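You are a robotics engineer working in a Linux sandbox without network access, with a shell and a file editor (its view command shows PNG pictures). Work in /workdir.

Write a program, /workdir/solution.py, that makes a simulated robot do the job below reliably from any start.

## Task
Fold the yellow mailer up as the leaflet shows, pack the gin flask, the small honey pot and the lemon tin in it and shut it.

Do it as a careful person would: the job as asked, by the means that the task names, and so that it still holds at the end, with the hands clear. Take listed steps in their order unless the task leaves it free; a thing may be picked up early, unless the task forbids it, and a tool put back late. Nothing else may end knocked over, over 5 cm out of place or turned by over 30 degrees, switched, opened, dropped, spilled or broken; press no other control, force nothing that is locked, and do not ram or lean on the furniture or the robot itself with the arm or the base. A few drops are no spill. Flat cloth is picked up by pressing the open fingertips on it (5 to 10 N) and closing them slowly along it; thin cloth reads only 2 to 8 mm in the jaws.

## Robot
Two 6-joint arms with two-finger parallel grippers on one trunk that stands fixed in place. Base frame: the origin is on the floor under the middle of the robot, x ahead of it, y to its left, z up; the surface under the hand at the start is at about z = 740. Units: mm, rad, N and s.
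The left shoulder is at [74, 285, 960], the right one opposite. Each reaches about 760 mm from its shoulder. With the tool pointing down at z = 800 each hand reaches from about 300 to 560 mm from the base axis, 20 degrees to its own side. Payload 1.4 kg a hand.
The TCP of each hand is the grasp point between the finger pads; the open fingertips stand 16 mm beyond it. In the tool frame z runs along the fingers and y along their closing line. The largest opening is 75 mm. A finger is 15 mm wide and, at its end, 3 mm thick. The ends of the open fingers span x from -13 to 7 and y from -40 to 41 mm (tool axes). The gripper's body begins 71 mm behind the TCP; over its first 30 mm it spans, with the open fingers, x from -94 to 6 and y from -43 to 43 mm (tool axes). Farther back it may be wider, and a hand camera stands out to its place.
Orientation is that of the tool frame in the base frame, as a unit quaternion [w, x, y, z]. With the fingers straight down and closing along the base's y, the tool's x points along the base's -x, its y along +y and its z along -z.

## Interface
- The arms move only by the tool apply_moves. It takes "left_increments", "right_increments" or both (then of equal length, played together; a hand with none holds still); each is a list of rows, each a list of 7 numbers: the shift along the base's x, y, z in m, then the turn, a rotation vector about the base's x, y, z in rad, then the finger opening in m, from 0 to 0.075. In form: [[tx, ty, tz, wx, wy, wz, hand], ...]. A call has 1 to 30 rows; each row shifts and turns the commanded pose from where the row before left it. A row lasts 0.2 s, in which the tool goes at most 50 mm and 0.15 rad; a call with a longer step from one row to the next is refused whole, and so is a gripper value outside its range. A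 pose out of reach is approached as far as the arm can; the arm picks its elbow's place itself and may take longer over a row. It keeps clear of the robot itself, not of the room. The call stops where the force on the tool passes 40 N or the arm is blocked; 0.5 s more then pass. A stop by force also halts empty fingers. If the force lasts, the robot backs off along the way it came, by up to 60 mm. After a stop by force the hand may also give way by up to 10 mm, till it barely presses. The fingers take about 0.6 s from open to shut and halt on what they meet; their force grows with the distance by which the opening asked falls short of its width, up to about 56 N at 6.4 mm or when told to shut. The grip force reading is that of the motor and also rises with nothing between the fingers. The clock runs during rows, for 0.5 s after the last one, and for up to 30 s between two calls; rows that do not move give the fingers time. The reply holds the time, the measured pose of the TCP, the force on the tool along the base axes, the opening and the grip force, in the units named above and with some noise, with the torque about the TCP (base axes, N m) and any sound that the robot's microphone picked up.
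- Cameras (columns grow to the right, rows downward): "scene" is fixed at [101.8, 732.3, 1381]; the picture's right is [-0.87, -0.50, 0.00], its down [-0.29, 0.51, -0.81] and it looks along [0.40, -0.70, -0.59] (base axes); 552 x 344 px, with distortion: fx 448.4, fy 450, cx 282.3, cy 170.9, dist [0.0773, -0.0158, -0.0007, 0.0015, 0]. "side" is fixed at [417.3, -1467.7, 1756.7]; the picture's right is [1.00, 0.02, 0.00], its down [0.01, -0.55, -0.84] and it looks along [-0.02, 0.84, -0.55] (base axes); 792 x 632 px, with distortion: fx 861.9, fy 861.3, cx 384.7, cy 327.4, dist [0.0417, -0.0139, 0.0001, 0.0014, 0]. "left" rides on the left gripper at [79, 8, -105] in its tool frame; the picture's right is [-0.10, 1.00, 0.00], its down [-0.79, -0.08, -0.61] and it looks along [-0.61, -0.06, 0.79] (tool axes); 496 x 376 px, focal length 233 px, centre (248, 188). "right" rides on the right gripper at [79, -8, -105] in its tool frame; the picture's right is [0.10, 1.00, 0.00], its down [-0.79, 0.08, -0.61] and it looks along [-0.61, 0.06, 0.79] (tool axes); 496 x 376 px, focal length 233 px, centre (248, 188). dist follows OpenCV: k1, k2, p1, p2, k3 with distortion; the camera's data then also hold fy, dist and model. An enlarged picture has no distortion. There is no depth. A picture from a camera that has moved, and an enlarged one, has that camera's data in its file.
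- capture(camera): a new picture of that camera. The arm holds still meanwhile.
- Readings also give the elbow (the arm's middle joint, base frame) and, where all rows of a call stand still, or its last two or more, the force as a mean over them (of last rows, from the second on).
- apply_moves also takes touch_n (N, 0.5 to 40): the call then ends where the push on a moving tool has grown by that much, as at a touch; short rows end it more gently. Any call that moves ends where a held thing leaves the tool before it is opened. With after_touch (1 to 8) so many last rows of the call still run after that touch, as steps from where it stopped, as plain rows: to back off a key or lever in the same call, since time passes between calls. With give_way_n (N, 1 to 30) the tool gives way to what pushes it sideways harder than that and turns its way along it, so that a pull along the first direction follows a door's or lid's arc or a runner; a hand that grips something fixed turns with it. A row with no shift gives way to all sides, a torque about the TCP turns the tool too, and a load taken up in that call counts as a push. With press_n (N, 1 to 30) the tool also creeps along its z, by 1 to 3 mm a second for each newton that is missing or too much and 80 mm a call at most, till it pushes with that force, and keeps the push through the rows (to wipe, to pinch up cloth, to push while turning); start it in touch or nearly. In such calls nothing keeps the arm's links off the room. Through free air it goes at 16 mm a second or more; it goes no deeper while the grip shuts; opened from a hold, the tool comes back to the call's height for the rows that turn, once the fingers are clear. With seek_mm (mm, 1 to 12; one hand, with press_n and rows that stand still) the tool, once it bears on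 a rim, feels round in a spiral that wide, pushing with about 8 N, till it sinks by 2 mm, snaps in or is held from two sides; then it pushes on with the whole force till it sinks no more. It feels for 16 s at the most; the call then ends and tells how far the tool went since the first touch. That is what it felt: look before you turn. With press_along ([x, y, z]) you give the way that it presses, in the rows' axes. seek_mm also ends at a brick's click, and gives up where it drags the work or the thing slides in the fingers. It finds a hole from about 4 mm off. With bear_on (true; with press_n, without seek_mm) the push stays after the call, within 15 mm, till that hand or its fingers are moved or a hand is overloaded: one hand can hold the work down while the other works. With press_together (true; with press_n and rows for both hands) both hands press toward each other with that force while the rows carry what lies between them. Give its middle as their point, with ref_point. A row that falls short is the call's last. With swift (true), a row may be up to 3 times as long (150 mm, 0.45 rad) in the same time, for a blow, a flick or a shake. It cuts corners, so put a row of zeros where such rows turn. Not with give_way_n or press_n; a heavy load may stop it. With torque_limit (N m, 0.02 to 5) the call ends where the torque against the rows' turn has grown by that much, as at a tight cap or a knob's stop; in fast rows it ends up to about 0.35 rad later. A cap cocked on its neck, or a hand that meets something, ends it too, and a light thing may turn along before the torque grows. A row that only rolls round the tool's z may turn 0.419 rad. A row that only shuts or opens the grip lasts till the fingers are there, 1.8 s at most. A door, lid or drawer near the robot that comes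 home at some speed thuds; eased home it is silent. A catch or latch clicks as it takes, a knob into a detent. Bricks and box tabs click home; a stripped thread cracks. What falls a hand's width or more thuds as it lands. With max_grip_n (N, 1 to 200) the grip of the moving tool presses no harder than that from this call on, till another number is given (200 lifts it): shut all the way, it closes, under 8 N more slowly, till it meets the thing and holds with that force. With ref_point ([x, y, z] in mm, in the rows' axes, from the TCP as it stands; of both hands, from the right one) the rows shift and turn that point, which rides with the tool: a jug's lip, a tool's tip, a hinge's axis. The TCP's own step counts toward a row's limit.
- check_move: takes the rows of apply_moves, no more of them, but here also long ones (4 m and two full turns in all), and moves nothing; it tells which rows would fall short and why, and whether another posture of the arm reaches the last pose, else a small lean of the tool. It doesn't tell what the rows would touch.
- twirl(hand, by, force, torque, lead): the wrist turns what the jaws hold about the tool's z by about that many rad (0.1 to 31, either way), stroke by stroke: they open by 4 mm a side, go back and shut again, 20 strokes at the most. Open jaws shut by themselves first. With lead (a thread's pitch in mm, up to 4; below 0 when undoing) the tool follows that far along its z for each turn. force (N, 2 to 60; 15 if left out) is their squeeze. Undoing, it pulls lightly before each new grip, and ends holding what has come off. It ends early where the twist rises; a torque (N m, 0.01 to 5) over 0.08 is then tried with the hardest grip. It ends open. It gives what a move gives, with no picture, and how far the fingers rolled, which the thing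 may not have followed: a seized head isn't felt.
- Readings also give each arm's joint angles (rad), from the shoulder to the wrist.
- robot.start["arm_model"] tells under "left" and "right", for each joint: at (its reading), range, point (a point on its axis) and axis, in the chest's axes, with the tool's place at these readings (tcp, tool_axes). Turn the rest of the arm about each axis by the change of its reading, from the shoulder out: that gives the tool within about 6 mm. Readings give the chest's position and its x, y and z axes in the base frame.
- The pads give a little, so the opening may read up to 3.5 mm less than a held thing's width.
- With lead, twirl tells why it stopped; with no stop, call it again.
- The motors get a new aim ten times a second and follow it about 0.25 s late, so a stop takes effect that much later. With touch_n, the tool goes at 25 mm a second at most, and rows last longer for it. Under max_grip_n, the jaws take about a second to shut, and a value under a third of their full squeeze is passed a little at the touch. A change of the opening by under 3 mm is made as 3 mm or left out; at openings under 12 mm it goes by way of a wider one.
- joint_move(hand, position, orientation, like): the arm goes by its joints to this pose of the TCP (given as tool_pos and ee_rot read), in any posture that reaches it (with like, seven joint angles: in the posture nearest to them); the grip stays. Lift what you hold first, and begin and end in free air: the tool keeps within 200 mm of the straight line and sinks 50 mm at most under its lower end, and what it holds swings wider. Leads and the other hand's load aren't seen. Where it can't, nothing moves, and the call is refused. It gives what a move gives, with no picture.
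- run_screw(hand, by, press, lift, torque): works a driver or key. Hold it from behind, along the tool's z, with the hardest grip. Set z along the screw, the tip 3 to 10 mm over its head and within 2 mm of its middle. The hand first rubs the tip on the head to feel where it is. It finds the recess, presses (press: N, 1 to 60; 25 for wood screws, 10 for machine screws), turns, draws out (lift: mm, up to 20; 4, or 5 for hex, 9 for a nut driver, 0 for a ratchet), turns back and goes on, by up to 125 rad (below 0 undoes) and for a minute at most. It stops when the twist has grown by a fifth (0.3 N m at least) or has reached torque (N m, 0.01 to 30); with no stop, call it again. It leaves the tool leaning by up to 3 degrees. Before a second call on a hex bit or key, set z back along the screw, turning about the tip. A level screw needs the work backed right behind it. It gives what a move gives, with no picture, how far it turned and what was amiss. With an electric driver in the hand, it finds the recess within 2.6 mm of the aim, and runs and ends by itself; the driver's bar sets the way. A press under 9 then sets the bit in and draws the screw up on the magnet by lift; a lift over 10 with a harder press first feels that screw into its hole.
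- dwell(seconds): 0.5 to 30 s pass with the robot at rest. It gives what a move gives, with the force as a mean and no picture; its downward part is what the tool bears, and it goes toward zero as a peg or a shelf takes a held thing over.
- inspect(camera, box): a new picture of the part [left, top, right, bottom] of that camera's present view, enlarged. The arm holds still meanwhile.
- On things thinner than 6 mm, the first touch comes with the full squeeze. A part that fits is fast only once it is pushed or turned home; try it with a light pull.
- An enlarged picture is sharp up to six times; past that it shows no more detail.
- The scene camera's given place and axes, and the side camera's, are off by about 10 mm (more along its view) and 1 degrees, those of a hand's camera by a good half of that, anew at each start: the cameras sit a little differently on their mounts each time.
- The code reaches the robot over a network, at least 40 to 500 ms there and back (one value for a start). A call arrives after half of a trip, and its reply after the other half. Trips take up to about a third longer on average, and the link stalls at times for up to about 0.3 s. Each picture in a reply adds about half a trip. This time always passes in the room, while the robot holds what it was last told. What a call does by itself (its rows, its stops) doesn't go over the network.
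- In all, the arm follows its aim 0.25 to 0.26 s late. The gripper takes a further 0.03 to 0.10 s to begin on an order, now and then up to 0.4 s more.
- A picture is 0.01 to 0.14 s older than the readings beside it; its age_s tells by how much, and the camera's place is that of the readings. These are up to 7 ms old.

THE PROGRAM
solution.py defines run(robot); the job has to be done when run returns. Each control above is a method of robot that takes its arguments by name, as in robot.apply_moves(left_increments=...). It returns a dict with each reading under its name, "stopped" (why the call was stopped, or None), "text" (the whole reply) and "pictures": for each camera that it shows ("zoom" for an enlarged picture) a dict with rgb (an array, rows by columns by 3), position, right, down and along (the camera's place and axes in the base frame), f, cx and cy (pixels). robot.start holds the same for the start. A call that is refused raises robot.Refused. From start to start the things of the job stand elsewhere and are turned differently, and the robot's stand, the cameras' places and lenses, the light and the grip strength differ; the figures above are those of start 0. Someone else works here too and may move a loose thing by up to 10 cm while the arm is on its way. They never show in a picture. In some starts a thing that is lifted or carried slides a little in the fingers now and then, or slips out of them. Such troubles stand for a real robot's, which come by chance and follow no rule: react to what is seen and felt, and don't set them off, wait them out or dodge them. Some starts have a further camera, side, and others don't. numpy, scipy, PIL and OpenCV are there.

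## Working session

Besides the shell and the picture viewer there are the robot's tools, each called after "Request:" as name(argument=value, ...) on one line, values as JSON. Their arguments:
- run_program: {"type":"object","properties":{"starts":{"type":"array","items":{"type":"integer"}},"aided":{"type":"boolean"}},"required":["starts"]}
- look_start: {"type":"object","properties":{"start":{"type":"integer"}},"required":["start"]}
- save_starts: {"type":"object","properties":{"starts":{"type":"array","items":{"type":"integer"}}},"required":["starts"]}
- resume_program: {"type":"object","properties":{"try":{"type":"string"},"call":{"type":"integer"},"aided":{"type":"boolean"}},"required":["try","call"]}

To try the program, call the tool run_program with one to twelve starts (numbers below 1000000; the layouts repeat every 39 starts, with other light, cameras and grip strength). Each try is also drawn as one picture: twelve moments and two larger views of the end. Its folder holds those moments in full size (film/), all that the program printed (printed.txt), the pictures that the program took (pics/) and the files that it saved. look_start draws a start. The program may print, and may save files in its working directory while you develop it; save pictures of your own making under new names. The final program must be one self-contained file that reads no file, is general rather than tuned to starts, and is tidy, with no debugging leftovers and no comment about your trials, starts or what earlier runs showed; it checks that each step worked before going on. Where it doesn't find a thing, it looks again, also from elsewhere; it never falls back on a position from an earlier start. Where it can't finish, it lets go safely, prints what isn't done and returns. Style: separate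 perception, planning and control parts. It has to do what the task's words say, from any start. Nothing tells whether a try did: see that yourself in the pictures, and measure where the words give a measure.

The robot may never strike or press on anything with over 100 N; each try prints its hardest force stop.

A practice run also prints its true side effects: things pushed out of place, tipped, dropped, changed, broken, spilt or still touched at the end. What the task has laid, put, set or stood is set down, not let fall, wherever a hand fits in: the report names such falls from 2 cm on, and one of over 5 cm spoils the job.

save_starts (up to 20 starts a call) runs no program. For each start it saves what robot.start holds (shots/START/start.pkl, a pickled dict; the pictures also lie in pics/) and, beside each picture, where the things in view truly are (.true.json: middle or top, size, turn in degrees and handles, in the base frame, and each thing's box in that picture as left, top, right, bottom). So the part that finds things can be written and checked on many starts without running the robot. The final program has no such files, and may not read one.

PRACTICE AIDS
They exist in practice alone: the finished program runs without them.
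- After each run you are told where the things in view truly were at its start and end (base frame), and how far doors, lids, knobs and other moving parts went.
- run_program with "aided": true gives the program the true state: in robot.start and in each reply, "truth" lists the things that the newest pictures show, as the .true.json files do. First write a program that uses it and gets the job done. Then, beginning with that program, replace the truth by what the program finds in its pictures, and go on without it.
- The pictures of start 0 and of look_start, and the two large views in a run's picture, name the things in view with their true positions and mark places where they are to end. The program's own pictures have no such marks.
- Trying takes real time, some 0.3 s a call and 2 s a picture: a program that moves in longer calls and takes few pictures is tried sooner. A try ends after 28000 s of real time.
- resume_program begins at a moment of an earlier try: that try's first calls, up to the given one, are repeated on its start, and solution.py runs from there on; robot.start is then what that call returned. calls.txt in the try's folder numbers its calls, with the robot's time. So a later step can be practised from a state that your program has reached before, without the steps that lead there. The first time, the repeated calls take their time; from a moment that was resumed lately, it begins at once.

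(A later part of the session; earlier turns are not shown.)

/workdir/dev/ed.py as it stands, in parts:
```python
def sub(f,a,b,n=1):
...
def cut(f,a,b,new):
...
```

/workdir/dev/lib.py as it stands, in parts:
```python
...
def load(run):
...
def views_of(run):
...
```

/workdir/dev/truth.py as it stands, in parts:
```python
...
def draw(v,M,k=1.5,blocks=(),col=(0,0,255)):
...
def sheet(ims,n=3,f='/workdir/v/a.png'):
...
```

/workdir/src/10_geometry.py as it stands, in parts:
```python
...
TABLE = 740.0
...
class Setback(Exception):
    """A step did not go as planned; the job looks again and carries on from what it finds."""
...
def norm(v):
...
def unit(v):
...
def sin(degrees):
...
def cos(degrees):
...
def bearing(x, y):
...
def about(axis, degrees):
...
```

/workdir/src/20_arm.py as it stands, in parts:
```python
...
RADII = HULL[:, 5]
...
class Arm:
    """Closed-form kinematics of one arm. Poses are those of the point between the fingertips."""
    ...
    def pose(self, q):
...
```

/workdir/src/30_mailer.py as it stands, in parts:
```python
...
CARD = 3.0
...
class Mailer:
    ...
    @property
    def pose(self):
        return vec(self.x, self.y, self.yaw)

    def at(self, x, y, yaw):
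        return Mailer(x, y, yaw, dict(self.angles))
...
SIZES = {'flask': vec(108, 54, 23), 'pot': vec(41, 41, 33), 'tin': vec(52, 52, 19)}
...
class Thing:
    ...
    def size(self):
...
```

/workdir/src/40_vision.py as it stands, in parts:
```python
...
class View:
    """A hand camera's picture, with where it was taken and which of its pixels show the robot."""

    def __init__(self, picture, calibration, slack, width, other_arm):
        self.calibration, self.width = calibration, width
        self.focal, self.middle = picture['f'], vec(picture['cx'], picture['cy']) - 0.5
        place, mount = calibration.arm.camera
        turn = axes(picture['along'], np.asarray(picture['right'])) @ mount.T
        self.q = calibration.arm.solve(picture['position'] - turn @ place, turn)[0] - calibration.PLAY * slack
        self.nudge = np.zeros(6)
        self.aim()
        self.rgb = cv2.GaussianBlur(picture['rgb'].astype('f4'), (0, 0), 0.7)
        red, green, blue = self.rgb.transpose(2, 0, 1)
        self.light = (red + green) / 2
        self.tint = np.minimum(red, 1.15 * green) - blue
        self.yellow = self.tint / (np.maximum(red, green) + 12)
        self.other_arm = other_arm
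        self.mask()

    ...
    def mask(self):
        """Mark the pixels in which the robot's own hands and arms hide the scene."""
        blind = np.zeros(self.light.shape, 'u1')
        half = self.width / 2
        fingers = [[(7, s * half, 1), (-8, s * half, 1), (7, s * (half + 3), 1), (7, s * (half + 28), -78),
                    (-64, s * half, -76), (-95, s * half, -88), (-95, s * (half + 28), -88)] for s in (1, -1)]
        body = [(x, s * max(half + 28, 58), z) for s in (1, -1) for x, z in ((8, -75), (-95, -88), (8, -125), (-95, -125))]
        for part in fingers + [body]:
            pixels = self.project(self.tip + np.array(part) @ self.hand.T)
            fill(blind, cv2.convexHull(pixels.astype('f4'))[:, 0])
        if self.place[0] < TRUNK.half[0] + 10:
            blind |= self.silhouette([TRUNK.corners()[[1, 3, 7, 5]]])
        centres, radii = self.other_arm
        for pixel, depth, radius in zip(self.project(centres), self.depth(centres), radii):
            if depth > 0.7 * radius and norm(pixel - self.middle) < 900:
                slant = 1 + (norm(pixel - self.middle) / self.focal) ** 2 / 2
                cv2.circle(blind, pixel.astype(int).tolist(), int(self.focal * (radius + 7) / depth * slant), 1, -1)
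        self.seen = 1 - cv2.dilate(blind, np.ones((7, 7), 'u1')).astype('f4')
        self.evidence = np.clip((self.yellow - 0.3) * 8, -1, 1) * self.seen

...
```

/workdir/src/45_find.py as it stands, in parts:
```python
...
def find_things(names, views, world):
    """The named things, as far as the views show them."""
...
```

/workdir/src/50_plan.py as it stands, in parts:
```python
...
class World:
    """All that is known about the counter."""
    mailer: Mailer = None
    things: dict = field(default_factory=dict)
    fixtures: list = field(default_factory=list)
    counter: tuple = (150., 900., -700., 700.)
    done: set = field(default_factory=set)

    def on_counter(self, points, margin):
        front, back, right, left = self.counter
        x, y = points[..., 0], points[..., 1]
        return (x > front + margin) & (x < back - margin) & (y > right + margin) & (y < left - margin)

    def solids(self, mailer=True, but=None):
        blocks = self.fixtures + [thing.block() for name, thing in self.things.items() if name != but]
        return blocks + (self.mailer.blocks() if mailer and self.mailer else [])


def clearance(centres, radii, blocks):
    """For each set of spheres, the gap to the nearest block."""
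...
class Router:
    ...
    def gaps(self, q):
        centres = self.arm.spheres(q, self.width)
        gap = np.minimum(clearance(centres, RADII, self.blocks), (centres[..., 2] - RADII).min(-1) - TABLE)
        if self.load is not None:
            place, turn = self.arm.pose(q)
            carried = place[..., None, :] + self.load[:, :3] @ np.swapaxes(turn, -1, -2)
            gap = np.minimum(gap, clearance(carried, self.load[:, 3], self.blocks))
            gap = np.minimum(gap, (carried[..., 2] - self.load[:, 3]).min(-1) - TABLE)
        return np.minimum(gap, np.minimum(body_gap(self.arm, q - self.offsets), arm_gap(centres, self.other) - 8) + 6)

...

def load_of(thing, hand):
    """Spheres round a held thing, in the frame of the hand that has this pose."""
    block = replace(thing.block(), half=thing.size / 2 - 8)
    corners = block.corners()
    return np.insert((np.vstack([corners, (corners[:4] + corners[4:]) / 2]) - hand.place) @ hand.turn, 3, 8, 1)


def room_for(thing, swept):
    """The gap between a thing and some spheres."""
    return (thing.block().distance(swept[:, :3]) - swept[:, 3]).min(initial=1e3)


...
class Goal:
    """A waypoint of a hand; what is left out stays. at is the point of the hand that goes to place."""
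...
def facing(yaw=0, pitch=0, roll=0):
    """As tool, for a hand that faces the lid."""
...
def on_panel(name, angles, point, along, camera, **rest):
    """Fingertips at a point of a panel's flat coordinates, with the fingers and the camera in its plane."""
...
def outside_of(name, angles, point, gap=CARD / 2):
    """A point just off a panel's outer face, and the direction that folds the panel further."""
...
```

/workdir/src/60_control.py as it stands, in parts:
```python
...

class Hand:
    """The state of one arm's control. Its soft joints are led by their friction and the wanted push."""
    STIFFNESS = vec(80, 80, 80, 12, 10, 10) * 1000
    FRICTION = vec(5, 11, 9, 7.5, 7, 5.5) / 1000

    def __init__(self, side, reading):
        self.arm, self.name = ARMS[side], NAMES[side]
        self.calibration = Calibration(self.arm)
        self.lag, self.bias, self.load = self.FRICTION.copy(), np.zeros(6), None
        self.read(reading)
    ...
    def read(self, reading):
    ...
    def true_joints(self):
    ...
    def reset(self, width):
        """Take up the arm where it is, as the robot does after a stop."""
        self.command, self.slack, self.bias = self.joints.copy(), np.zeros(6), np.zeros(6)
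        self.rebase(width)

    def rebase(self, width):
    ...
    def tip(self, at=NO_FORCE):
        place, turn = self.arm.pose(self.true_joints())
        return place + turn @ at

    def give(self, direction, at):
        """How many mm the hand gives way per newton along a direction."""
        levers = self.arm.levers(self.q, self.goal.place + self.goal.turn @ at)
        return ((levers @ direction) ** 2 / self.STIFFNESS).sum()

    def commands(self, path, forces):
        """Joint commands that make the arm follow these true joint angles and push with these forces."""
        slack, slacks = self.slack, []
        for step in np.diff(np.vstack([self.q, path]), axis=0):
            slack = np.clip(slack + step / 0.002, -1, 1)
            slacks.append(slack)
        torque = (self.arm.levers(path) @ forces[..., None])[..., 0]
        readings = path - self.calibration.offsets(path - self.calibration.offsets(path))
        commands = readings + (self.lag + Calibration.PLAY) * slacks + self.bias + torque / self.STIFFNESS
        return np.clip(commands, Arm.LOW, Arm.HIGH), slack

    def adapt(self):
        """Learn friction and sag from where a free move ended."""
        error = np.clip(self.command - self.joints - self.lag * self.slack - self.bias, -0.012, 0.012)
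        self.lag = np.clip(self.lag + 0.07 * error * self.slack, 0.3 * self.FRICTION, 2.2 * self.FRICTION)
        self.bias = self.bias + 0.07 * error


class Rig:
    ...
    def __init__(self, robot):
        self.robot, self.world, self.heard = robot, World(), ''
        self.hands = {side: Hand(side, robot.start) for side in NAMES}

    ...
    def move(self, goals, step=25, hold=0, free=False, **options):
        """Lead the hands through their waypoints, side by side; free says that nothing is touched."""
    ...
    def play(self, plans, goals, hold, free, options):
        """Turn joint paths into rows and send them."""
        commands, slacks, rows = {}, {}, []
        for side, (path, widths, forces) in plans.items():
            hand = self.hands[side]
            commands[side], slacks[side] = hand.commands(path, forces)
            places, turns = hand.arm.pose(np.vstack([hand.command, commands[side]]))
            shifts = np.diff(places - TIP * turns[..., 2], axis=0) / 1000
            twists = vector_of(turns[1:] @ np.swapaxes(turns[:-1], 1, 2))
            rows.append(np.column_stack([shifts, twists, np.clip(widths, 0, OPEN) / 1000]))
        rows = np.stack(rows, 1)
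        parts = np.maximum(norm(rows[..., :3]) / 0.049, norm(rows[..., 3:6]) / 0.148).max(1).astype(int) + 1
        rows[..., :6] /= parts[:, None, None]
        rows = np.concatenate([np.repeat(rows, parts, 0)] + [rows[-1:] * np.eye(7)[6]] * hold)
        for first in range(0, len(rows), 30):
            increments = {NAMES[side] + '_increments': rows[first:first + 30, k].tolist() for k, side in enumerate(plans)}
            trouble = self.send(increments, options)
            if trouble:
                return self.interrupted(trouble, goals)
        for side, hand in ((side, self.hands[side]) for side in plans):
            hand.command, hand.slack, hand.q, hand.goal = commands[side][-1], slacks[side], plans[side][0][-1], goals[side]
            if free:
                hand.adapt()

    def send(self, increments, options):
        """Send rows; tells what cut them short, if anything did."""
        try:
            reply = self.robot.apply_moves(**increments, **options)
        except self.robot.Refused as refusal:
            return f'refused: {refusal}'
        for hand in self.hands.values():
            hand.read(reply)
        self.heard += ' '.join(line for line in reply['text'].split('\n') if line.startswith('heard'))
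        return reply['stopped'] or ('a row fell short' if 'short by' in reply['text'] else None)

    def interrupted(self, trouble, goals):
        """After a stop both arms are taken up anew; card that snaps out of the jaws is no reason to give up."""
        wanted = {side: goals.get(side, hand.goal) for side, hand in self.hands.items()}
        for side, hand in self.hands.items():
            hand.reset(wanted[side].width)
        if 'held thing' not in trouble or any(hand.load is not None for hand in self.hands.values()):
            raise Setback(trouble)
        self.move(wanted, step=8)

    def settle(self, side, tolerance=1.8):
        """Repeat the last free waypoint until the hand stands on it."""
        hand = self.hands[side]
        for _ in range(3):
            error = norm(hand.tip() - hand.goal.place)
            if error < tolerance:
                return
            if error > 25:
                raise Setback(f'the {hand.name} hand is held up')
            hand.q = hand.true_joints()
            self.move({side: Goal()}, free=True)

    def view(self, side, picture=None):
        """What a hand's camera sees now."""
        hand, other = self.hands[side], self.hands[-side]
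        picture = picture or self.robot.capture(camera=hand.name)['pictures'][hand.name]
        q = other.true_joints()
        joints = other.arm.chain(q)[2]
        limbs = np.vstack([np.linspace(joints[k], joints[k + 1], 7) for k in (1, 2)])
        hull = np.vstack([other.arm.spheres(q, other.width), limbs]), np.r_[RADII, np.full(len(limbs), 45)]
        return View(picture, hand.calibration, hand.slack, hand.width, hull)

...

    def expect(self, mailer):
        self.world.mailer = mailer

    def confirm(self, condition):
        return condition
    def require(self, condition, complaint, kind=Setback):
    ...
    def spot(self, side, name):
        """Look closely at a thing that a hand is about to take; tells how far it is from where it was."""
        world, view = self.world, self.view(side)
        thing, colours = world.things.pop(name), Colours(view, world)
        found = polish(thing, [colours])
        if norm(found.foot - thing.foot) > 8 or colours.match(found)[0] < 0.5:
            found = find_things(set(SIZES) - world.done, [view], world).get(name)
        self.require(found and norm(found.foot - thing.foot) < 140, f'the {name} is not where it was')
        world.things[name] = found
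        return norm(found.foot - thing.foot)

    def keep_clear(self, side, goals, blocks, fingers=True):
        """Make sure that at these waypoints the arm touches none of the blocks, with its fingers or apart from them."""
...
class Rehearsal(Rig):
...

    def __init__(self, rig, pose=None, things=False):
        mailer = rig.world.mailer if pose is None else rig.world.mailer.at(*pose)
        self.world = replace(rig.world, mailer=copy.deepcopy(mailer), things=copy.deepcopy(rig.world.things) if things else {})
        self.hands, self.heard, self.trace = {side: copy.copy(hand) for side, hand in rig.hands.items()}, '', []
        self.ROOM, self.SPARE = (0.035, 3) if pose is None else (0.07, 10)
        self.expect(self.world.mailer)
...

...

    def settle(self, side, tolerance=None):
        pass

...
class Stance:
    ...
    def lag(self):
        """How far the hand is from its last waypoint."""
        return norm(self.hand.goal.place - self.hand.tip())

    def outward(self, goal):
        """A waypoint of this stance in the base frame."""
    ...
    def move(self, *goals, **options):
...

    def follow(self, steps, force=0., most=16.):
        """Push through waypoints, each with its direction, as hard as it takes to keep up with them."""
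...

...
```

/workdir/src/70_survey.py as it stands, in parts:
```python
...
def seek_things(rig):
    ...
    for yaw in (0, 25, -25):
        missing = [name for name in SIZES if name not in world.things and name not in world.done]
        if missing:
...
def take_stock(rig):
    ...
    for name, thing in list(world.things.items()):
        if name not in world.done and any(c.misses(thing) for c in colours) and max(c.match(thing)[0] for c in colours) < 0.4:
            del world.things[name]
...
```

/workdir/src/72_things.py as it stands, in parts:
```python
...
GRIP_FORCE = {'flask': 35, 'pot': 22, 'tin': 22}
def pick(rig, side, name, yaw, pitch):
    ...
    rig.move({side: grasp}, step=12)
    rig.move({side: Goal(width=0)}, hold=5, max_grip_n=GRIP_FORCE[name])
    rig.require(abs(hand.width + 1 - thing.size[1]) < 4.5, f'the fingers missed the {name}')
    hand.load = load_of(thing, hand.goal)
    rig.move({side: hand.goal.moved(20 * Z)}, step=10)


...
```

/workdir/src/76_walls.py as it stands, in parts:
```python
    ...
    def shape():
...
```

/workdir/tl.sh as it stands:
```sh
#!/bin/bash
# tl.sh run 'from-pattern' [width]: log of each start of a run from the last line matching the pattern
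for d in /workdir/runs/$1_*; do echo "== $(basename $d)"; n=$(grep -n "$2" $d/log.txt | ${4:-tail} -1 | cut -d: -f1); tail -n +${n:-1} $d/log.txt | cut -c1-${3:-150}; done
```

```bash
cd /workdir; ./tl.sh 105 'DO lock_first' 140
```

```text
== 105_start12
214 DO lock_first_side s=1 s=[(45, 43), (52, 90)] s=25 0.3s
  217 v60 look pinch_ear r q0.96/124 d[-0.1  2.2  0.2] tip[-0.4 -0.1  0.3] err[-1.7  2.   0.3] 
  223 v61 look relay r q0.91/88 d[ 1.5 -4.   0.3] tip[0. 0. 0.] err[-0.2 -2.   0.6] 
  226 v62 look pinch_ear l q0.97/62 d[-0.   2.3 -0.7] tip[ 0.3 -0.4 -0. ] err[-0.2  0.3 -0.2] 
  236 v63 look stand_wall r q0.92/122 d[-0.3 -1.6  0.7] tip[ 0.3  0.3 -0.1] err[-0.5 -1.2  0.5] 
  246 v64 look stand_wall r q0.84/103 d[ 1.3 -0.5  0.7] tip[0. 0. 0.] err[ 1.8 -1.7  1.2] 
  249 v65 look crease_sid r q0.91/124 d[-1.2  3.  -0.1] tip[ 0.2 -1.2  0.6] err[0.5 1.3 1. ] 
  . 251 crease_s r 184,1,28 lag 0,-0,-1 w44.4 box -1,-2,-1 front=91 back=90 feR=90 beR=90 tR=17 iR=4 feL=90 beL=82 tL=16
  . 252 crease_s r 168,-2,59 lag -1,2,2 w44.4  oR=9 tR=28 iR=9
  . 253 crease_s r 149,-1,81 lag -3,1,3 w44.5  oR=21 tR=36 iR=12
  . 254 crease_s r 119,-1,99 lag -1,1,-0 w44.5  oR=39 tR=42 iR=14
  . 255 crease_s r 78,-2,104 lag 1,2,1 w44.4  oR=70 tR=36 iR=11
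  . 256 crease_s r 44,-0,94 lag -3,0,1 w44.4  oR=90 tR=42 iR=13
  . 257 crease_s r 35,-0,77 lag -5,1,1 w44.4  tR=68 iR=15
  . 258 crease_s r 33,-1,58 lag -4,1,0 w44.2  oR=88 tR=97
  . 259 crease_s r 131,-1,94 lag -0,1,1 w44.4  oR=48 tR=48 iR=6
  . 260 crease_s r 152,-25,126 lag 1,-1,-1 w44.4 
  262 v66 look roll_side r q0.90/105 d[ 0.4 -2.1  2.8] tip[-0.1  0.6  0.2] err[1.  0.1 3.9] tR=55/48
  . 265 roll_sid r 79,-0,52 lag 1,0,-1 w58.3 box -1,-0,-4 oR=90 tR=74 iR=8
  . 266 roll_sid r 80,2,27 lag -0,-2,-3 w28.5  tR=99 iR=56
  . 267 squeeze_ r 83,3,26 lag 1,-2,-7 w25.5  iR=60
268 STOP stopped in row 2 (right hand): the held thing left the tool; the commanded pose is now the measured one [] squeeze_side:2013<roll_s
  . 269 squeeze_ r 88,4,27 lag 2,-4,-6 w13.9 l -91,40,15 lag 3,3,3 w2.1 box -2,3,-3 tR=70 iR=108
  . 269 squeeze_ r 88,4,27 lag 2,-4,-6 w13.9 
  . 270 squeeze_ r 88,5,26 lag 2,-5,-6 w9.0  tR=66 iR=114
  . 271 squeeze_ r 88,5,26 lag 2,-5,-6 w9.8 
  . 272 squeeze_ r 88,3,25 lag 1,-3,-5 w9.9  tR=68 iR=112
273 heard: click, click
  . 273 squeeze_ r 89,2,22 lag 1,-2,-2 w10.2  tR=80 iR=100
  . 274 squeeze_ r 90,-1,10 lag -1,1,10 w10.3 
  . 275 squeeze_ r 88,3,14 lag 1,-3,7 w8.8 
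  . 276 squeeze_ r 93,-6,11 lag -4,6,9 w25.8 
  . 277 roll_sid r 91,-13,73 lag -1,3,2 w25.8 
  . 278 press_to r 89,-1,72 lag 1,1,-0 w0.0 
  . 279 press_to r 89,-3,62 lag 1,3,-1 w0.0 
  . 280 press_to r 92,-8,76 lag -2,3,4 w0.0 
  . 281 lock_fir l -83,42,19 lag -3,2,-2 w1.9 box 4,1,-3 feL=95 beL=92
  . 282 lock_fir l -83,42,20 lag -2,2,-2 w18.0 
  . 283 lock_fir l -84,0,43 lag -2,5,4 w18.0 
 288 v68 STOCK q0.95 [409.   0. -89.] err[-1.9 -1.6  0.2] feR=79/90 iR=88/100 feL=90/95 | front=90 back=90 feR=90 beR=90 oR=90 tR=80 iR=100 
288 DO lock_second_side s=-1 0.2s
  291 v69 look pinch_side r q0.87/202 d[1.5 1.5 0.9] tip[-0.7 -0.1  0.1] err[-0.4 -0.1  0.9] front=84/90 beR=82/90
  . 298 lock_sec r 89,-6,34 lag 1,2,2 w8.7 box 1,-1,-1
  301 v70 look lock_secon l q0.35/10 d[-3.  -0.3  0.3] tip[0. 0. 0.] err[-4.4  0.6  0.9] 
  . 302 lock_sec l -125,-5,54 lag 0,5,6 w0.0 box 5,0,-1
  304 v71 look crease_sid l q0.81/42 d[ 1.9  2.7 -2.5] tip[0. 0. 0.] err[-3.5  2.3 -1.4] 
  . 308 crease_s l -183,-6,22 lag -1,6,6 w44.5 box 3,-2,2
  . 309 crease_s l -167,-4,55 lag -0,4,6 w44.5  oL=8 tL=27 iL=7
  . 310 crease_s l -147,-3,77 lag 1,3,7 w44.5  oL=19 tL=36 iL=10
  . 311 crease_s l -117,-4,96 lag -0,4,3 w44.5  oL=38 tL=44 iL=13
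  . 312 crease_s l -78,-4,102 lag -1,4,3 w44.5  oL=72 tL=36 iL=9
  . 313 crease_s l -44,-2,93 lag 3,2,3 w44.5  oL=90 tL=45 iL=11
  . 314 crease_s l -34,-1,77 lag 3,1,2 w44.5  tL=72
  . 315 crease_s l -26,-0,61 lag -3,0,-2 w44.4  tL=94
  . 316 crease_s l -131,-5,91 lag 0,5,4 w44.5  oL=48 tL=47 iL=4
  . 317 crease_s l -152,-30,121 lag -1,4,4 w44.5 
  319 v72 look roll_side l q0.00/0 d[0. 0. 0.] tip[0. 0. 0.] err[-3.5  2.3 -1.4] 
  . 324 roll_sid l -74,-2,51 lag -6,2,0 w58.5  oL=90 tL=79 iL=8
  . 325 roll_sid l -76,1,26 lag -3,-0,-2 w30.4 box 5,-2,2 feL=94 tL=99 iL=54
  . 326 squeeze_ l -78,1,26 lag -5,-1,-7 w24.4  beL=94 tL=96 iL=62
327 STOP stopped in row 2 (left hand): the held thing left the tool; the commanded pose is now the measured one [] squeeze_side:2013<roll_si
  . 328 squeeze_ r 95,-3,34 lag -4,0,2 w8.7 l -83,5,27 lag -7,-5,-7 w13.8 box 7,1,0 feL=90 beL=90 tL=70 iL=104
  . 328 squeeze_ l -83,5,27 lag -7,-5,-7 w13.8 
  . 329 squeeze_ l -83,5,27 lag -6,-5,-7 w8.8  tL=68 iL=112
  . 330 squeeze_ l -83,5,27 lag -7,-5,-7 w9.6 
  . 331 squeeze_ l -83,4,26 lag -7,-4,-5 w9.8  tL=69
332 heard: click, click
  . 332 squeeze_ l -83,2,22 lag -7,-1,-2 w9.8  tL=80 iL=101
  . 333 squeeze_ l -84,-1,11 lag -6,1,9 w10.0 
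  . 334 squeeze_ l -83,5,17 lag -7,-5,4 w8.8 
  . 335 squeeze_ l -90,-2,14 lag 0,2,6 w25.9 
  . 336 roll_sid l -92,-11,73 lag 2,1,2 w25.8 
  . 337 press_to l -90,-0,73 lag 0,0,-1 w0.0 
  . 338 press_to l -114,-46,19 lag 24,46,42 w0.0 
  . 339 press_to l -89,-4,78 lag -1,-1,2 w0.0 
  . 340 lock_sec r 92,-6,33 lag -0,3,3 w29.7 
  . 341 lock_sec r 91,-34,75 lag 1,2,2 w29.7 
 347 v74 STOCK q0.94 [411.  -5. -89.] err[-1.5 -1.5  0.5] feR=82/90 iR=88/100 feL=82/90 tL=60/79 iL=84/100 | front=90 back=90 feR=90 beR=90 
END calls 347 cpu 19 clock None
== 105_start26
292 DO lock_first_side s=1 s=[(45, 43), (52, 90)] s=25 0.4s
  295 v84 look pinch_ear r q0.97/127 d[-1.1  2.4  0.2] tip[ 0.1 -0.2 -0.1] err[-0.2  1.9 -0. ] 
  303 v85 look relay r q0.79/80 d[-0.1 -3.5 -0. ] tip[0. 0. 0.] err[ 0.7 -0.6  0.7] 
  306 v86 look pinch_ear l q0.86/21 d[ 1.3  0.9 -0.4] tip[0. 0. 0.] err[2.  1.3 0.3] 
  315 v87 look stand_wall r q0.89/119 d[ 0.7 -2.4  0.1] tip[-0.6  0.6 -0.1] err[ 1.7 -0.1  0.6] 
  324 v88 look stand_wall r q0.88/97 d[ 1.5 -1.4  0.8] tip[0. 0. 0.] err[ 2.2 -1.5  1.2] 
  327 v89 look crease_sid r q0.88/120 d[-0.3  3.   1. ] tip[-0.2 -1.   0.4] err[1.8 1.6 2.2] 
  . 330 crease_s r 185,-0,29 lag -0,0,-1 w43.5 box -2,-2,-2 front=91 back=91 feR=90 beR=90 tR=18 iR=3 feL=90 beL=82 tL=18
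  . 331 crease_s r 168,-1,58 lag -1,1,2 w43.6  oR=9 tR=28 iR=8
  . 332 crease_s r 148,-0,82 lag -2,0,2 w43.6  oR=22 tR=37 iR=11
  . 333 crease_s r 118,-0,100 lag -0,0,-1 w43.6  oR=40 tR=42 iR=13
  . 334 crease_s r 77,2,109 lag 2,-2,-3 w43.5  oR=67 tR=40
  . 335 crease_s r 40,3,99 lag 0,-3,-3 w43.5  oR=89 tR=42 wR=-2
  . 336 crease_s r 30,4,81 lag 1,-4,-3 w43.5  oR=90 tR=62 iR=17
  . 337 crease_s r 28,4,61 lag 0,-4,-3 w43.5  tR=68 iR=38
  . 338 crease_s r 131,-6,91 lag -0,6,4 w43.5  oR=48 tR=34 iR=16
  . 339 crease_s r 150,-24,128 lag 3,-1,-3 w43.5 
  341 v90 look roll_side r q0.89/104 d[ 0.1 -1.9  2.2] tip[0.1 0.5 0.1] err[ 1.9 -1.3  4.5] tR=51/34 iR=4/16
  . 344 roll_sid r 74,4,50 lag 6,-4,-6 w58.6 box -2,1,-5 oR=90 tR=61 iR=27
  . 345 roll_sid r 79,3,28 lag 0,-3,-4 w30.4  tR=98 iR=53
  . 346 squeeze_ r 83,4,28 lag 1,-4,-9 w24.5  iR=60
  . 347 squeeze_ r 85,6,29 lag 5,-6,-9 w14.5  feR=94 beR=94 tR=72 iR=98
  . 348 squeeze_ r 87,7,29 lag 3,-7,-9 w8.7 box -3,3,-3 feR=90 beR=90 tR=69 iR=111
  . 349 squeeze_ r 87,7,30 lag 3,-7,-9 w9.2 
  . 350 squeeze_ r 87,6,28 lag 2,-6,-8 w9.5  tR=72 iR=108
  . 351 squeeze_ r 88,4,26 lag 2,-4,-6 w9.6  tR=75 iR=106
352 heard: click, click
  . 352 squeeze_ r 89,3,24 lag 1,-3,-4 w9.8  tR=80 iR=101
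  . 353 squeeze_ r 87,7,26 lag 3,-7,-6 w8.8 
  . 354 squeeze_ r 88,4,26 lag 2,-4,-5 w25.9 
  . 355 roll_sid r 87,-9,77 lag 3,-1,-2 w25.9 
  . 356 press_to r 87,2,76 lag 3,-2,-4 w0.0 
  . 357 press_to r 88,-2,62 lag 2,2,-1 w0.0  tR=84 iR=96
  . 358 press_to r 90,-4,78 lag 0,-1,2 w0.0 
  . 359 lock_fir l -87,47,22 lag -1,-2,-5 w2.1 box -2,5,-3 beL=92
  . 360 lock_fir l -88,47,22 lag -0,-3,-4 w18.1 
  . 361 lock_fir l -89,7,47 lag 0,-1,-1 w18.1 
 374 v96 STOCK q0.95 [414.   3. -89.] err[ 0.6 -0.4  0. ] feR=78/90 tR=79/84 iR=88/96 | front=90 back=90 feR=90 beR=90 oR=90 tR=84 iR=96 feL
374 DO lock_second_side s=-1 0.2s
  377 v97 look pinch_side r q0.88/197 d[1.5 1.  0.5] tip[-0.7 -0.1  0.1] err[2.1 0.6 0.6] beR=84/90
  . 382 lock_sec r 89,-3,37 lag 1,-1,-1 w8.7 box -1,-1,-0
  385 v98 look lock_secon l q0.96/132 d[-0.1  0.4 -0.5] tip[-0.2 -0.  -0.3] err[ 1.   1.  -0.1] 
  . 386 lock_sec l -125,-1,60 lag -0,1,-0 w0.0  feL=96 wL=2
  388 v99 look crease_sid l q0.95/106 d[-1.1  1.  -1.1] tip[ 0.4 -0.3 -0.8] err[-0.2  1.1 -1.2] 
  . 391 crease_s l -185,-1,26 lag 0,1,1 w43.6 box 0,-1,1
  . 392 crease_s l -168,-1,57 lag 1,1,3 w43.7  oL=8 tL=30 iL=5
  . 393 crease_s l -148,-0,83 lag 2,0,1 w43.7  oL=23 tL=36 iL=7
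  . 394 crease_s l -118,0,99 lag 0,-0,0 w43.7  oL=40 tL=43 iL=10
  . 395 crease_s l -81,1,105 lag 2,-1,0 w43.7  oL=69 tL=38 iL=8
  . 396 crease_s l -46,1,93 lag 5,-1,3 w43.7  oL=90 tL=44 iL=9
  . 397 crease_s l -37,2,75 lag 6,-2,3 w43.6  tL=74
  . 398 crease_s l -31,1,59 lag 3,-1,-0 w43.5  tL=98 iL=10
  . 399 crease_s l -132,-3,91 lag 1,3,4 w43.6  feL=93 oL=48 tL=49 iL=1
  . 400 crease_s l -153,-25,125 lag 0,-0,1 w43.6  back=90
  402 v100 look roll_side l q0.99/72 d[ 0.5 -3.1 -1. ] tip[-0.5  1.1  0.1] err[ 0.2 -3.1 -2.2] 
  . 404 roll_sid l -80,0,51 lag -1,0,-1 w58.6 box -0,3,2 oL=90 tL=78 iL=5
  . 405 roll_sid l -78,3,28 lag -1,-3,-4 w30.2  tL=99 iL=52
  . 406 squeeze_ l -82,4,27 lag -2,-4,-7 w25.0  tL=97 iL=62
407 STOP stopped in row 2 (left hand): the held thing left the tool; the commanded pose is now the measured one [] squeeze_side:2013<roll_si
408 heard: click, click
  . 408 squeeze_ r 93,5,37 lag -2,-3,-1 w8.7 l -87,1,21 lag -3,-1,-1 w14.4 box 3,5,1 feL=90 beL=90 tL=81 iL=99
  . 408 squeeze_ l -87,1,21 lag -3,-1,-1 w14.4 
  . 409 squeeze_ l -85,3,22 lag -4,-3,-2 w9.0 
  . 410 squeeze_ l -86,3,22 lag -4,-2,-2 w9.5 
  . 411 squeeze_ l -86,2,20 lag -4,-2,0 w9.8 
  . 412 squeeze_ l -87,-0,18 lag -2,0,3 w9.9 
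  . 413 squeeze_ l -87,-1,14 lag -2,1,6 w10.0 
  . 414 squeeze_ l -85,4,18 lag -5,-4,3 w8.9 
  . 415 squeeze_ l -88,1,17 lag -1,-1,3 w25.9 
  . 416 roll_sid l -91,-12,73 lag 1,2,2 w25.9 
  . 417 press_to l -88,-0,73 lag -2,0,-1 w0.0 
  . 418 press_to l -89,-2,61 lag -1,2,-0 w0.0 
  . 419 press_to l -91,-6,76 lag 1,1,4 w0.0 
  . 420 lock_sec r 90,-1,34 lag 0,3,2 w29.7 
  . 421 lock_sec r 90,-31,77 lag 2,4,0 w29.7 
 435 v106 STOCK q0.95 [418.  -2. -90.] err[ 1.  -0.4 -0.1] feR=82/90 tR=59/84 feL=82/90 tL=59/81 iL=84/98 | front=89 back=89 feR=90 beR=90 o
END calls 435 cpu 21 clock None
== 105_start29
244 DO lock_first_side s=1 s=[(45, 43), (52, 90)] s=25 0.3s
  247 v64 look pinch_ear r q0.92/132 d[-0.7  1.3  0.2] tip[0.  0.  0.1] err[-0.7  0.9 -0.1] 
  255 v65 look relay r q0.95/77 d[ 1.2 -3.7  0.4] tip[0. 0. 0.] err[ 0.5 -2.8  0.7] 
  258 v66 look pinch_ear l q0.94/33 d[ 0.4  3.5 -1.1] tip[0. 0. 0.] err[ 0.8  0.6 -0.3] 
  269 v67 look stand_wall r q0.91/138 d[ 0.8 -3.3  0.7] tip[-0.5  0.7 -0.4] err[ 1.6 -2.7  0.5] 
  278 v68 look stand_wall r q0.87/151 d[-0.4 -2.   1.5] tip[0. 0. 0.] err[ 1.1 -3.7  1. ] 
  281 v69 look crease_sid r q0.87/126 d[-0.5  1.5  1.1] tip[-0.2 -0.6 -0.9] err[ 0.7 -1.3  2.4] 
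  . 284 crease_s r 184,-2,26 lag 0,2,1 w44.5 box -1,1,-3 front=91 back=90 feR=89 beR=90 tR=18 iR=3 feL=90 beL=81 tL=17 iL=2
  . 285 crease_s r 169,-1,59 lag -2,1,1 w44.5  oR=10 tR=27 iR=8
  . 286 crease_s r 149,-1,81 lag -3,1,3 w44.5  oR=20 tR=37 iR=12
  . 287 crease_s r 120,-0,99 lag -2,0,0 w44.5  oR=37 tR=44 iR=15
  . 288 crease_s r 77,0,108 lag 2,-0,-2 w44.5  oR=65
  . 289 crease_s r 39,3,99 lag 2,-2,-3 w44.5  oR=90
  . 290 crease_s r 30,3,82 lag 1,-3,-4 w44.3  tR=64
  . 291 crease_s r 30,1,58 lag -1,-0,0 w44.3  oR=87 tR=94 iR=17
  . 292 crease_s r 133,-3,92 lag -2,3,3 w44.5  oR=46 tR=48 iR=6
  . 293 crease_s r 153,-27,127 lag -0,1,-1 w44.5 
  295 v70 look roll_side r q0.91/116 d[ 0.4 -2.2  0.3] tip[-0.   0.5 -0.1] err[ 1.1 -2.5  3.3] tR=53/48
  . 297 roll_sid r 79,-2,51 lag 2,2,0 w58.4  oR=90 tR=76 iR=9
  . 298 roll_sid r 79,1,29 lag 1,-1,-5 w29.3  tR=99 iR=53
299 STOP stopped in row 2 (right hand): the held thing left the tool; the commanded pose is now the measured one [] squeeze_side:2012<roll_s
  . 300 squeeze_ r 82,3,28 lag 2,-3,-8 w24.5 l -88,44,13 lag 0,3,6 w1.9  iR=60
  . 300 squeeze_ r 82,3,28 lag 2,-3,-8 w24.5 
  . 301 squeeze_ r 83,5,29 lag 7,-4,-9 w14.6 box -2,4,-2 feR=94 beR=94 tR=73 iR=98
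  . 302 squeeze_ r 86,6,29 lag 4,-6,-8 w8.6  feR=90 beR=90 tR=68 iR=112
  . 303 squeeze_ r 86,6,29 lag 4,-6,-8 w9.3 
  . 304 squeeze_ r 86,4,26 lag 4,-4,-6 w9.4  tR=70 iR=110
  . 305 squeeze_ r 86,3,24 lag 4,-3,-4 w9.6  tR=76 iR=104
306 heard: click, click
  . 306 squeeze_ r 86,1,22 lag 4,-1,-2 w9.4  tR=80 iR=101
  . 307 squeeze_ r 86,6,27 lag 4,-6,-7 w8.8 
308 STOP None ["right hand out of reach, approached as far as the arm can: row 1 (row 1: the arm can't take that pose from this posture; sho
PRINT Setback while trying to lock the first side: a row fell short.
   at ['lock_first_side:2041', 'roll_side:2004', 'squeeze_side:2019', 'move:1622'] front=91 back=90 feR=90 beR=90 oR=90 tR=79 iR=100 feL=90 
END calls 308 cpu 17 clock 707.9
```

```bash
cd /workdir; grep STOP runs/105_start29/log.txt | cut -c100-330; python3 - <<'E'
exec(open('/workdir/dev/lib.py').read())
V=views_of('105_start12'); W=views_of('105_start26')
sheet([draw(V[66],V[66].T,1),draw(V[67-2],V[65].T,1),draw(V[70],V[70].T,1),draw(V[72],V[72].T,1),draw(W[100],W[100].T,1),draw(W[86],W[86].T,1)],3)
E
```

```text
 measured one [] squeeze_side:2012<roll_side:2004<lock_first_side:2041
n't take that pose from this posture; short by 0.0 mm and 0.052 rad)"] squeeze_side:2019<roll_side:2004<lock_first_side:2041
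```

View /workdir/v/a.png

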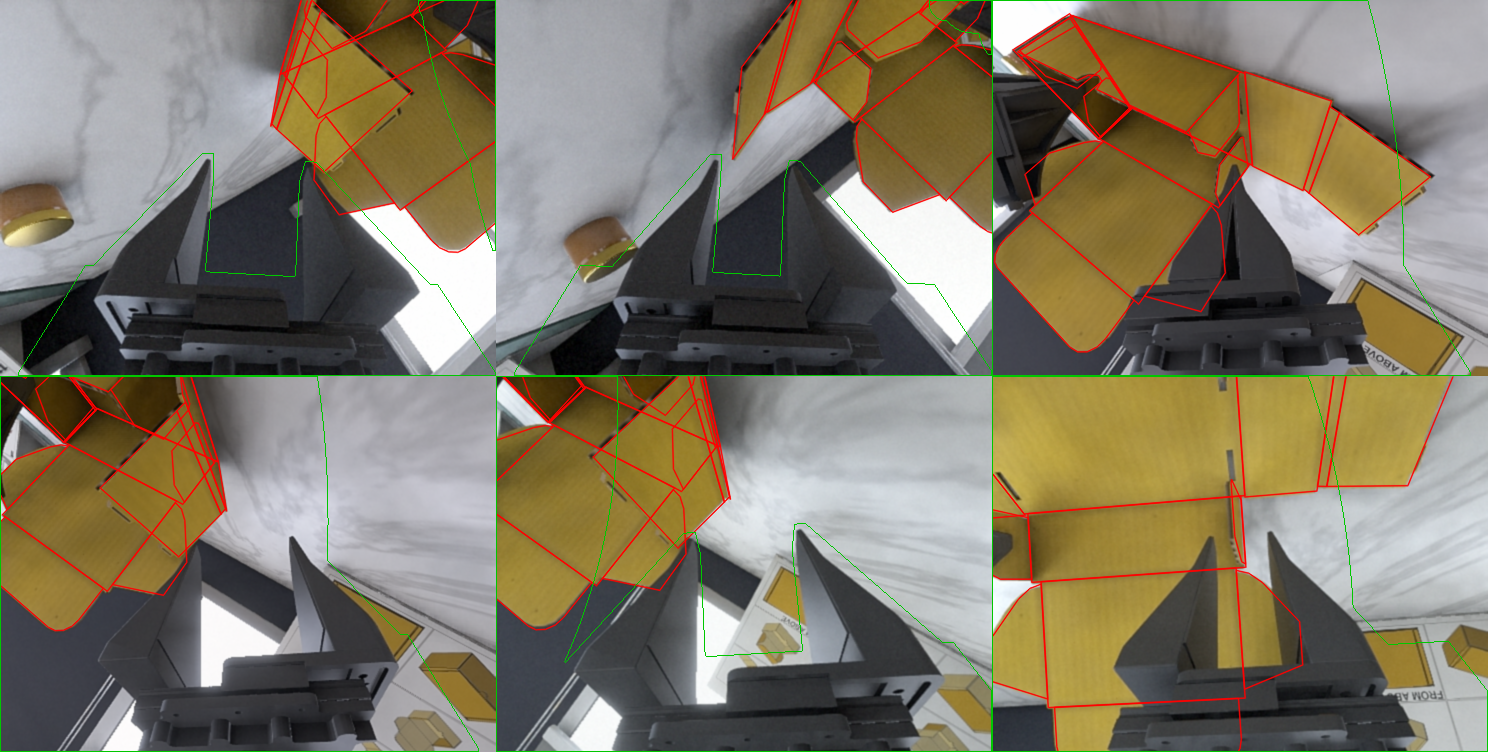

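```bash
cd /workdir; cat > /tmp/e.py <<'E'
exec(open('/workdir/dev/ed.py').read())
cut('40_vision.py','''        centres, radii = self.other_arm
''','''        self.seen =''','''        centres, radii = (self.obstacles[:, :3] - self.place) @ self.turn, self.obstacles[:, 3] + 7
        coarse = np.dstack(np.meshgrid(*(np.arange(1.5, size, 4) for size in blind.shape[::-1])))
        rays = unit(np.insert(coarse - self.middle, 2, self.focal, 2))
        hidden = (rays @ centres.T > np.sqrt(np.maximum(norm(centres) ** 2 - radii ** 2, 400))).any(2)
        blind |= cv2.resize(hidden.astype('u1'), blind.shape[::-1], interpolation=cv2.INTER_NEAREST)
''')
sub('40_vision.py','width, other_arm):','width, obstacles):')
sub('40_vision.py','self.other_arm = other_arm','self.obstacles = obstacles')
sub('40_vision.py',"in which the robot's own hands and arms hide the scene","in which the robot's own hand and the obstacles (spheres) hide the scene")
sub('60_control.py','''        hull = np.vstack([other.arm.spheres(q, other.width), limbs]), np.r_[RADII, np.full(len(limbs), 45)]
        return View(picture, hand.calibration, hand.slack, hand.width, hull)''','''        spheres = [np.c_[other.arm.spheres(q, other.width), RADII], np.insert(limbs, 3, 45, 1)]
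        if hand.load:
            spheres.append(hand.load.spheres(*hand.arm.pose(hand.true_joints())))
        return View(picture, hand.calibration, hand.slack, hand.width, np.vstack(spheres))''')
sub('60_control.py','np.clip(commands, Arm.LOW, Arm.HIGH)','np.clip(commands, Arm.LOW + 0.015, Arm.HIGH - 0.015)')
sub('60_control.py','''self.joints.copy(), np.zeros(6), np.zeros(6)
        self.rebase''','''self.joints.copy(), np.zeros(6), np.zeros(6)
        self.doubt = 0.6
        self.rebase''')
sub('60_control.py','''        """Learn friction and sag from where a free move ended."""
        error = np.clip(self.command - self.joints - self.lag * self.slack - self.bias, -0.012, 0.012)
''','''        """Learn friction and sag from where a free move ended, and after a stop what the robot took for its command."""
        error = np.clip(self.command - self.joints - self.lag * self.slack - self.bias, -0.012, 0.012)
        self.command, self.doubt = self.command - self.doubt * error, self.doubt / (1 + self.doubt)
''')
sub('60_control.py','''            hand.q = hand.true_joints()
            self.move({side: Goal()}, free=True)''','''            hand.q, hand.doubt = hand.true_joints(), max(hand.doubt, 0.4 * (error > 4))
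            self.move({side: Goal()}, free=True)''')
sub('60_control.py','''        if 'held thing' not in trouble or any(hand.load is not None for hand in self.hands.values()):
            raise Setback(trouble)
        self.move(wanted, step=8)''','''        self.hiccups += 1
        if self.hiccups > 3 or not (trouble == SHORT or 'held thing' in trouble and not any(h.load for h in self.hands.values())):
            raise Setback(trouble)
        self.move(wanted, step=8)''')
sub('60_control.py','''('a row fell short' if 'short by' in reply['text'] else None)''','''(SHORT if 'short by' in reply['text'] else None)''')
sub('60_control.py','''        for side, hand in ((side, self.hands[side]) for side in plans):
            hand.command,''','''        self.hiccups = 0
        for side, hand in ((side, self.hands[side]) for side in plans):
            hand.command,''')
sub('60_control.py',"self.robot, self.world, self.heard = robot, World(), ''","self.robot, self.world, self.heard, self.hiccups = robot, World(), '', 0")
sub('60_control.py','''class Hand:
''','''SHORT = 'a row fell short'


class Hand:
''')
s=open('/workdir/src/60_control.py').read().replace('SHORT','FELL_SHORT'); open('/workdir/src/60_control.py','w').write(s)
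sub('60_control.py','''    def __init__(self, rig, pose=None, things=False):
        mailer = rig.world.mailer if pose is None else rig.world.mailer.at(*pose)
        self.world = replace(rig.world, mailer=copy.deepcopy(mailer), things=copy.deepcopy(rig.world.things) if things else {})
''','''    def __init__(self, rig, pose=None, things=()):
        world = rig.world
        self.world = replace(world, mailer=world.mailer.at(*(world.mailer.pose if pose is None else pose)), packed=dict(world.packed),
                             things={name: thing for name, thing in world.things.items() if name in things})
''')
sub('60_control.py','''        found = find_things(set(SIZES) - world.done, [view], world)''','''        found = find_things(world.unpacked(), [view], world)''')
sub('60_control.py','''    def give(self''','''    def pose(self):
        return self.arm.pose(self.true_joints())

    def give(self''')
sub('60_control.py','place, turn = self.arm.pose(self.true_joints())\n        return place','place, turn = self.pose()\n        return place')
sub('60_control.py','hand.load.spheres(*hand.arm.pose(hand.true_joints()))','hand.load.spheres(*hand.pose())')
sub('60_control.py','''    def follow(self''','''    def keep_clear(self, goals, panels, fingers=True):
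        blocks = [block for block in self.rig.world.mailer.blocks() if block.name.startswith(panels)]
        self.rig.keep_clear(self.side, [self.outward(goal) for goal in goals], blocks, fingers)

    def follow(self''')
sub('60_control.py','''    def expect(self, mailer):
        self.world.mailer = mailer

    def confirm''','''    def pose(self, side):
        """Where a hand truly is."""
        return self.hands[side].pose()

    def expect(self, mailer):
        self.world.mailer = mailer

    def confirm''')
sub('60_control.py','''    def settle(self, side, tolerance=None):''','''    def pose(self, side):
        return self.hands[side].goal.place, self.hands[side].goal.turn

    def settle(self, side, tolerance=None):''')
sub('60_control.py','''        """How far the hand is from its last waypoint."""
        return norm(self.hand.goal.place - self.hand.tip())''','''        """The way from the hand to its last waypoint."""
        return (self.hand.goal.place - self.rig.pose(self.side)[0]) @ self.frame''')
# plan
sub('50_plan.py','''    done: set = field(default_factory=set)
''','''    packed: dict = field(default_factory=dict)

    def unpacked(self):
        return [name for name in SIZES if name not in self.packed]
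''')
sub('50_plan.py','''        if self.load is not None:
            place, turn = self.arm.pose(q)
            carried = place[..., None, :] + self.load[:, :3] @ np.swapaxes(turn, -1, -2)
            gap = np.minimum(gap, clearance(carried, self.load[:, 3], self.blocks))
            gap = np.minimum(gap, (carried[..., 2] - self.load[:, 3]).min(-1) - TABLE)''','''        if self.load:
            carried = self.load.spheres(*self.arm.pose(q))
            gap = np.minimum(gap, clearance(carried[..., :3], carried[..., 3], self.blocks))
            gap = np.minimum(gap, (carried[..., 2] - carried[..., 3]).min(-1) - TABLE)''')
cut('50_plan.py','def load_of','def room_for','''class Load:
    """A held thing: where it was taken from, and how it sits in the hand that took it at this pose."""

    def __init__(self, thing, place, turn):
        self.thing, self.foot = thing, (thing.foot - place) @ turn * [1, 0, 1]
        self.source = Goal(place, turn)
        counts, inner = np.ceil(thing.size / 20).astype(int), thing.size / 2 - 9
        points = np.array(list(itertools.product(*map(np.linspace, -inner, inner, counts + 1))))
        if thing.name != 'flask':
            points[:, :2] *= np.minimum(inner[0] / np.maximum(norm(points[:, :2]), 1), 1)[:, None]
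        block = thing.block()
        self.points = self.foot + (points @ block.turn.T + block.centre - thing.foot) @ turn

    def spheres(self, place, turn):
        return np.insert(place[..., None, :] + self.points @ np.swapaxes(turn, -1, -2), 3, 9, -1)


''')
s=open('/workdir/src/50_plan.py').read()+'''

def on_wing(fold, lid=0, twist=None, **rest):
    """A pinch on a wing, from above and outside; twist is the fold that the hand is turned for, if another."""
    def pinch(angle):
        return on_panel('wingR', {'back': 90, 'lid': lid, 'wingR': angle}, (100, 176, 0),
                        (-sin(62), -cos(62)), (cos(62), -sin(62)), **rest)

    return replace(pinch(fold), turn=pinch(fold if twist is None else twist).turn)


def round_wing(fold, lid, behind, **rest):
    """One fingertip on the outer face of a folding wing, and the other so far behind the lid."""
    x = max(54, 82 + 34 * cos(fold) + CARD / 2 * sin(fold))
    ahead = 34 * sin(fold) - CARD / 2 * cos(fold) + 3 * max(0, -cos(fold))
    return on_panel('lid', {'back': 90, 'lid': lid}, (x, 176, (ahead - behind) / 2),
                    (-sin(60), -cos(60)), (cos(60), -sin(60)), width=ahead + behind, **rest)


def on_tuck(fold, lid, twist=None, **rest):
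    """A pinch on the tuck flap, as on_wing."""
    def pinch(angle):
        return on_panel('tuck', {'back': 90, 'lid': lid, 'tuck': angle}, (38, 248, 0),
                        (-cos(70), -sin(70)), (sin(70), -cos(70)), **rest)

    return replace(pinch(fold), turn=pinch(fold if twist is None else twist).turn)


def astride_lid(lid, tuck, radius=36, gap=0., span=None, **rest):
    """One fingertip on the tuck flap and the other on the lid, or else level with the first and a span behind it."""
    angles = {'back': 90, 'lid': lid, 'tuck': tuck}
    ahead = outside_of('tuck', angles, (-15, 216.7 + radius), CARD / 2 + gap)[0]
    between_tips = outside_of('lid', angles, (-15, 184))[0] - ahead if span is None else span * Y
    return Goal(ahead + between_tips / 2, about(X, bearing(*between_tips[1:])) @ facing(90, 25), norm(between_tips), at=5 * X, **rest)


def on_lid(lid, gap, **rest):
    """Shut fingers over the lid, near its front edge."""
    return Goal(outside_of('lid', {'back': 90, 'lid': lid}, (0, 195), gap)[0], facing(45, 20), 0, **rest)
'''
open('/workdir/src/50_plan.py','w').write(s)
# survey
sub('70_survey.py',"[name for name in SIZES if name not in world.things and name not in world.done]","[name for name in world.unpacked() if name not in world.things]")
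sub('70_survey.py',"if name not in world.done and any(","if any(")
# things
sub('72_things.py','''    rig.move({side: Goal(width=0)}, hold=5, max_grip_n=GRIP_FORCE[name])
    rig.require(abs(hand.width + 1 - thing.size[1]) < 4.5, f'the fingers missed the {name}')
    hand.load = load_of(thing, hand.goal)
''','''    rig.move({side: Goal(width=0)}, hold=5, max_grip_n=GRIP_FORCE[name])
    rig.require(abs(hand.width + 1 - thing.size[1]) < 4.5, f'the fingers missed the {name}')
    hand.load = Load(world.things.pop(name), *rig.pose(side))
    hand.goal.width = thing.size[1]
''')
E
python3 /tmp/e.py; grep -n "def between" -A8 src/10_geometry.py; grep -n "def tool" -A6 src/10_geometry.py;  grep -n "def unit" -A3 src/10_geometry.py; grep -n "class Setback" -A8 src/10_geometry.py
```

```text
95:def between(keys, counts):
96-    """Rows that lead from each key row to the next in so many steps."""
97-    keys = np.array(keys, float)
98-    return [a + (b - a) * (i + 1) / n for a, b, n in zip(keys, keys[1:], counts) for i in range(n)]
99-
100-
101-@dataclass
102-class Block:
103-    """An oriented box that stands for something solid."""
90:def tool(yaw=0, pitch=0, roll=0):
91-    """Fingers down and camera toward the robot; then rolled left, pitched forward and yawed."""
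92-    return about(Z, yaw) @ about(Y, -pitch) @ about(X, roll) @ np.diag([-1., 1, -1])
93-
94-
95-def between(keys, counts):
96-    """Rows that lead from each key row to the next in so many steps."""
42:def unit(v):
43-    v = np.asarray(v, float)
44-    return v / np.maximum(norm(v), 1e-9)[..., None]
45-
26:class Setback(Exception):
27-    """A step did not go as planned; the job looks again and carries on from what it finds."""
28-
29-
30-class Infeasible(Setback):
31-    """A move is out of reach or would hit something."""
32-
33-
34-def vec(*values):
```

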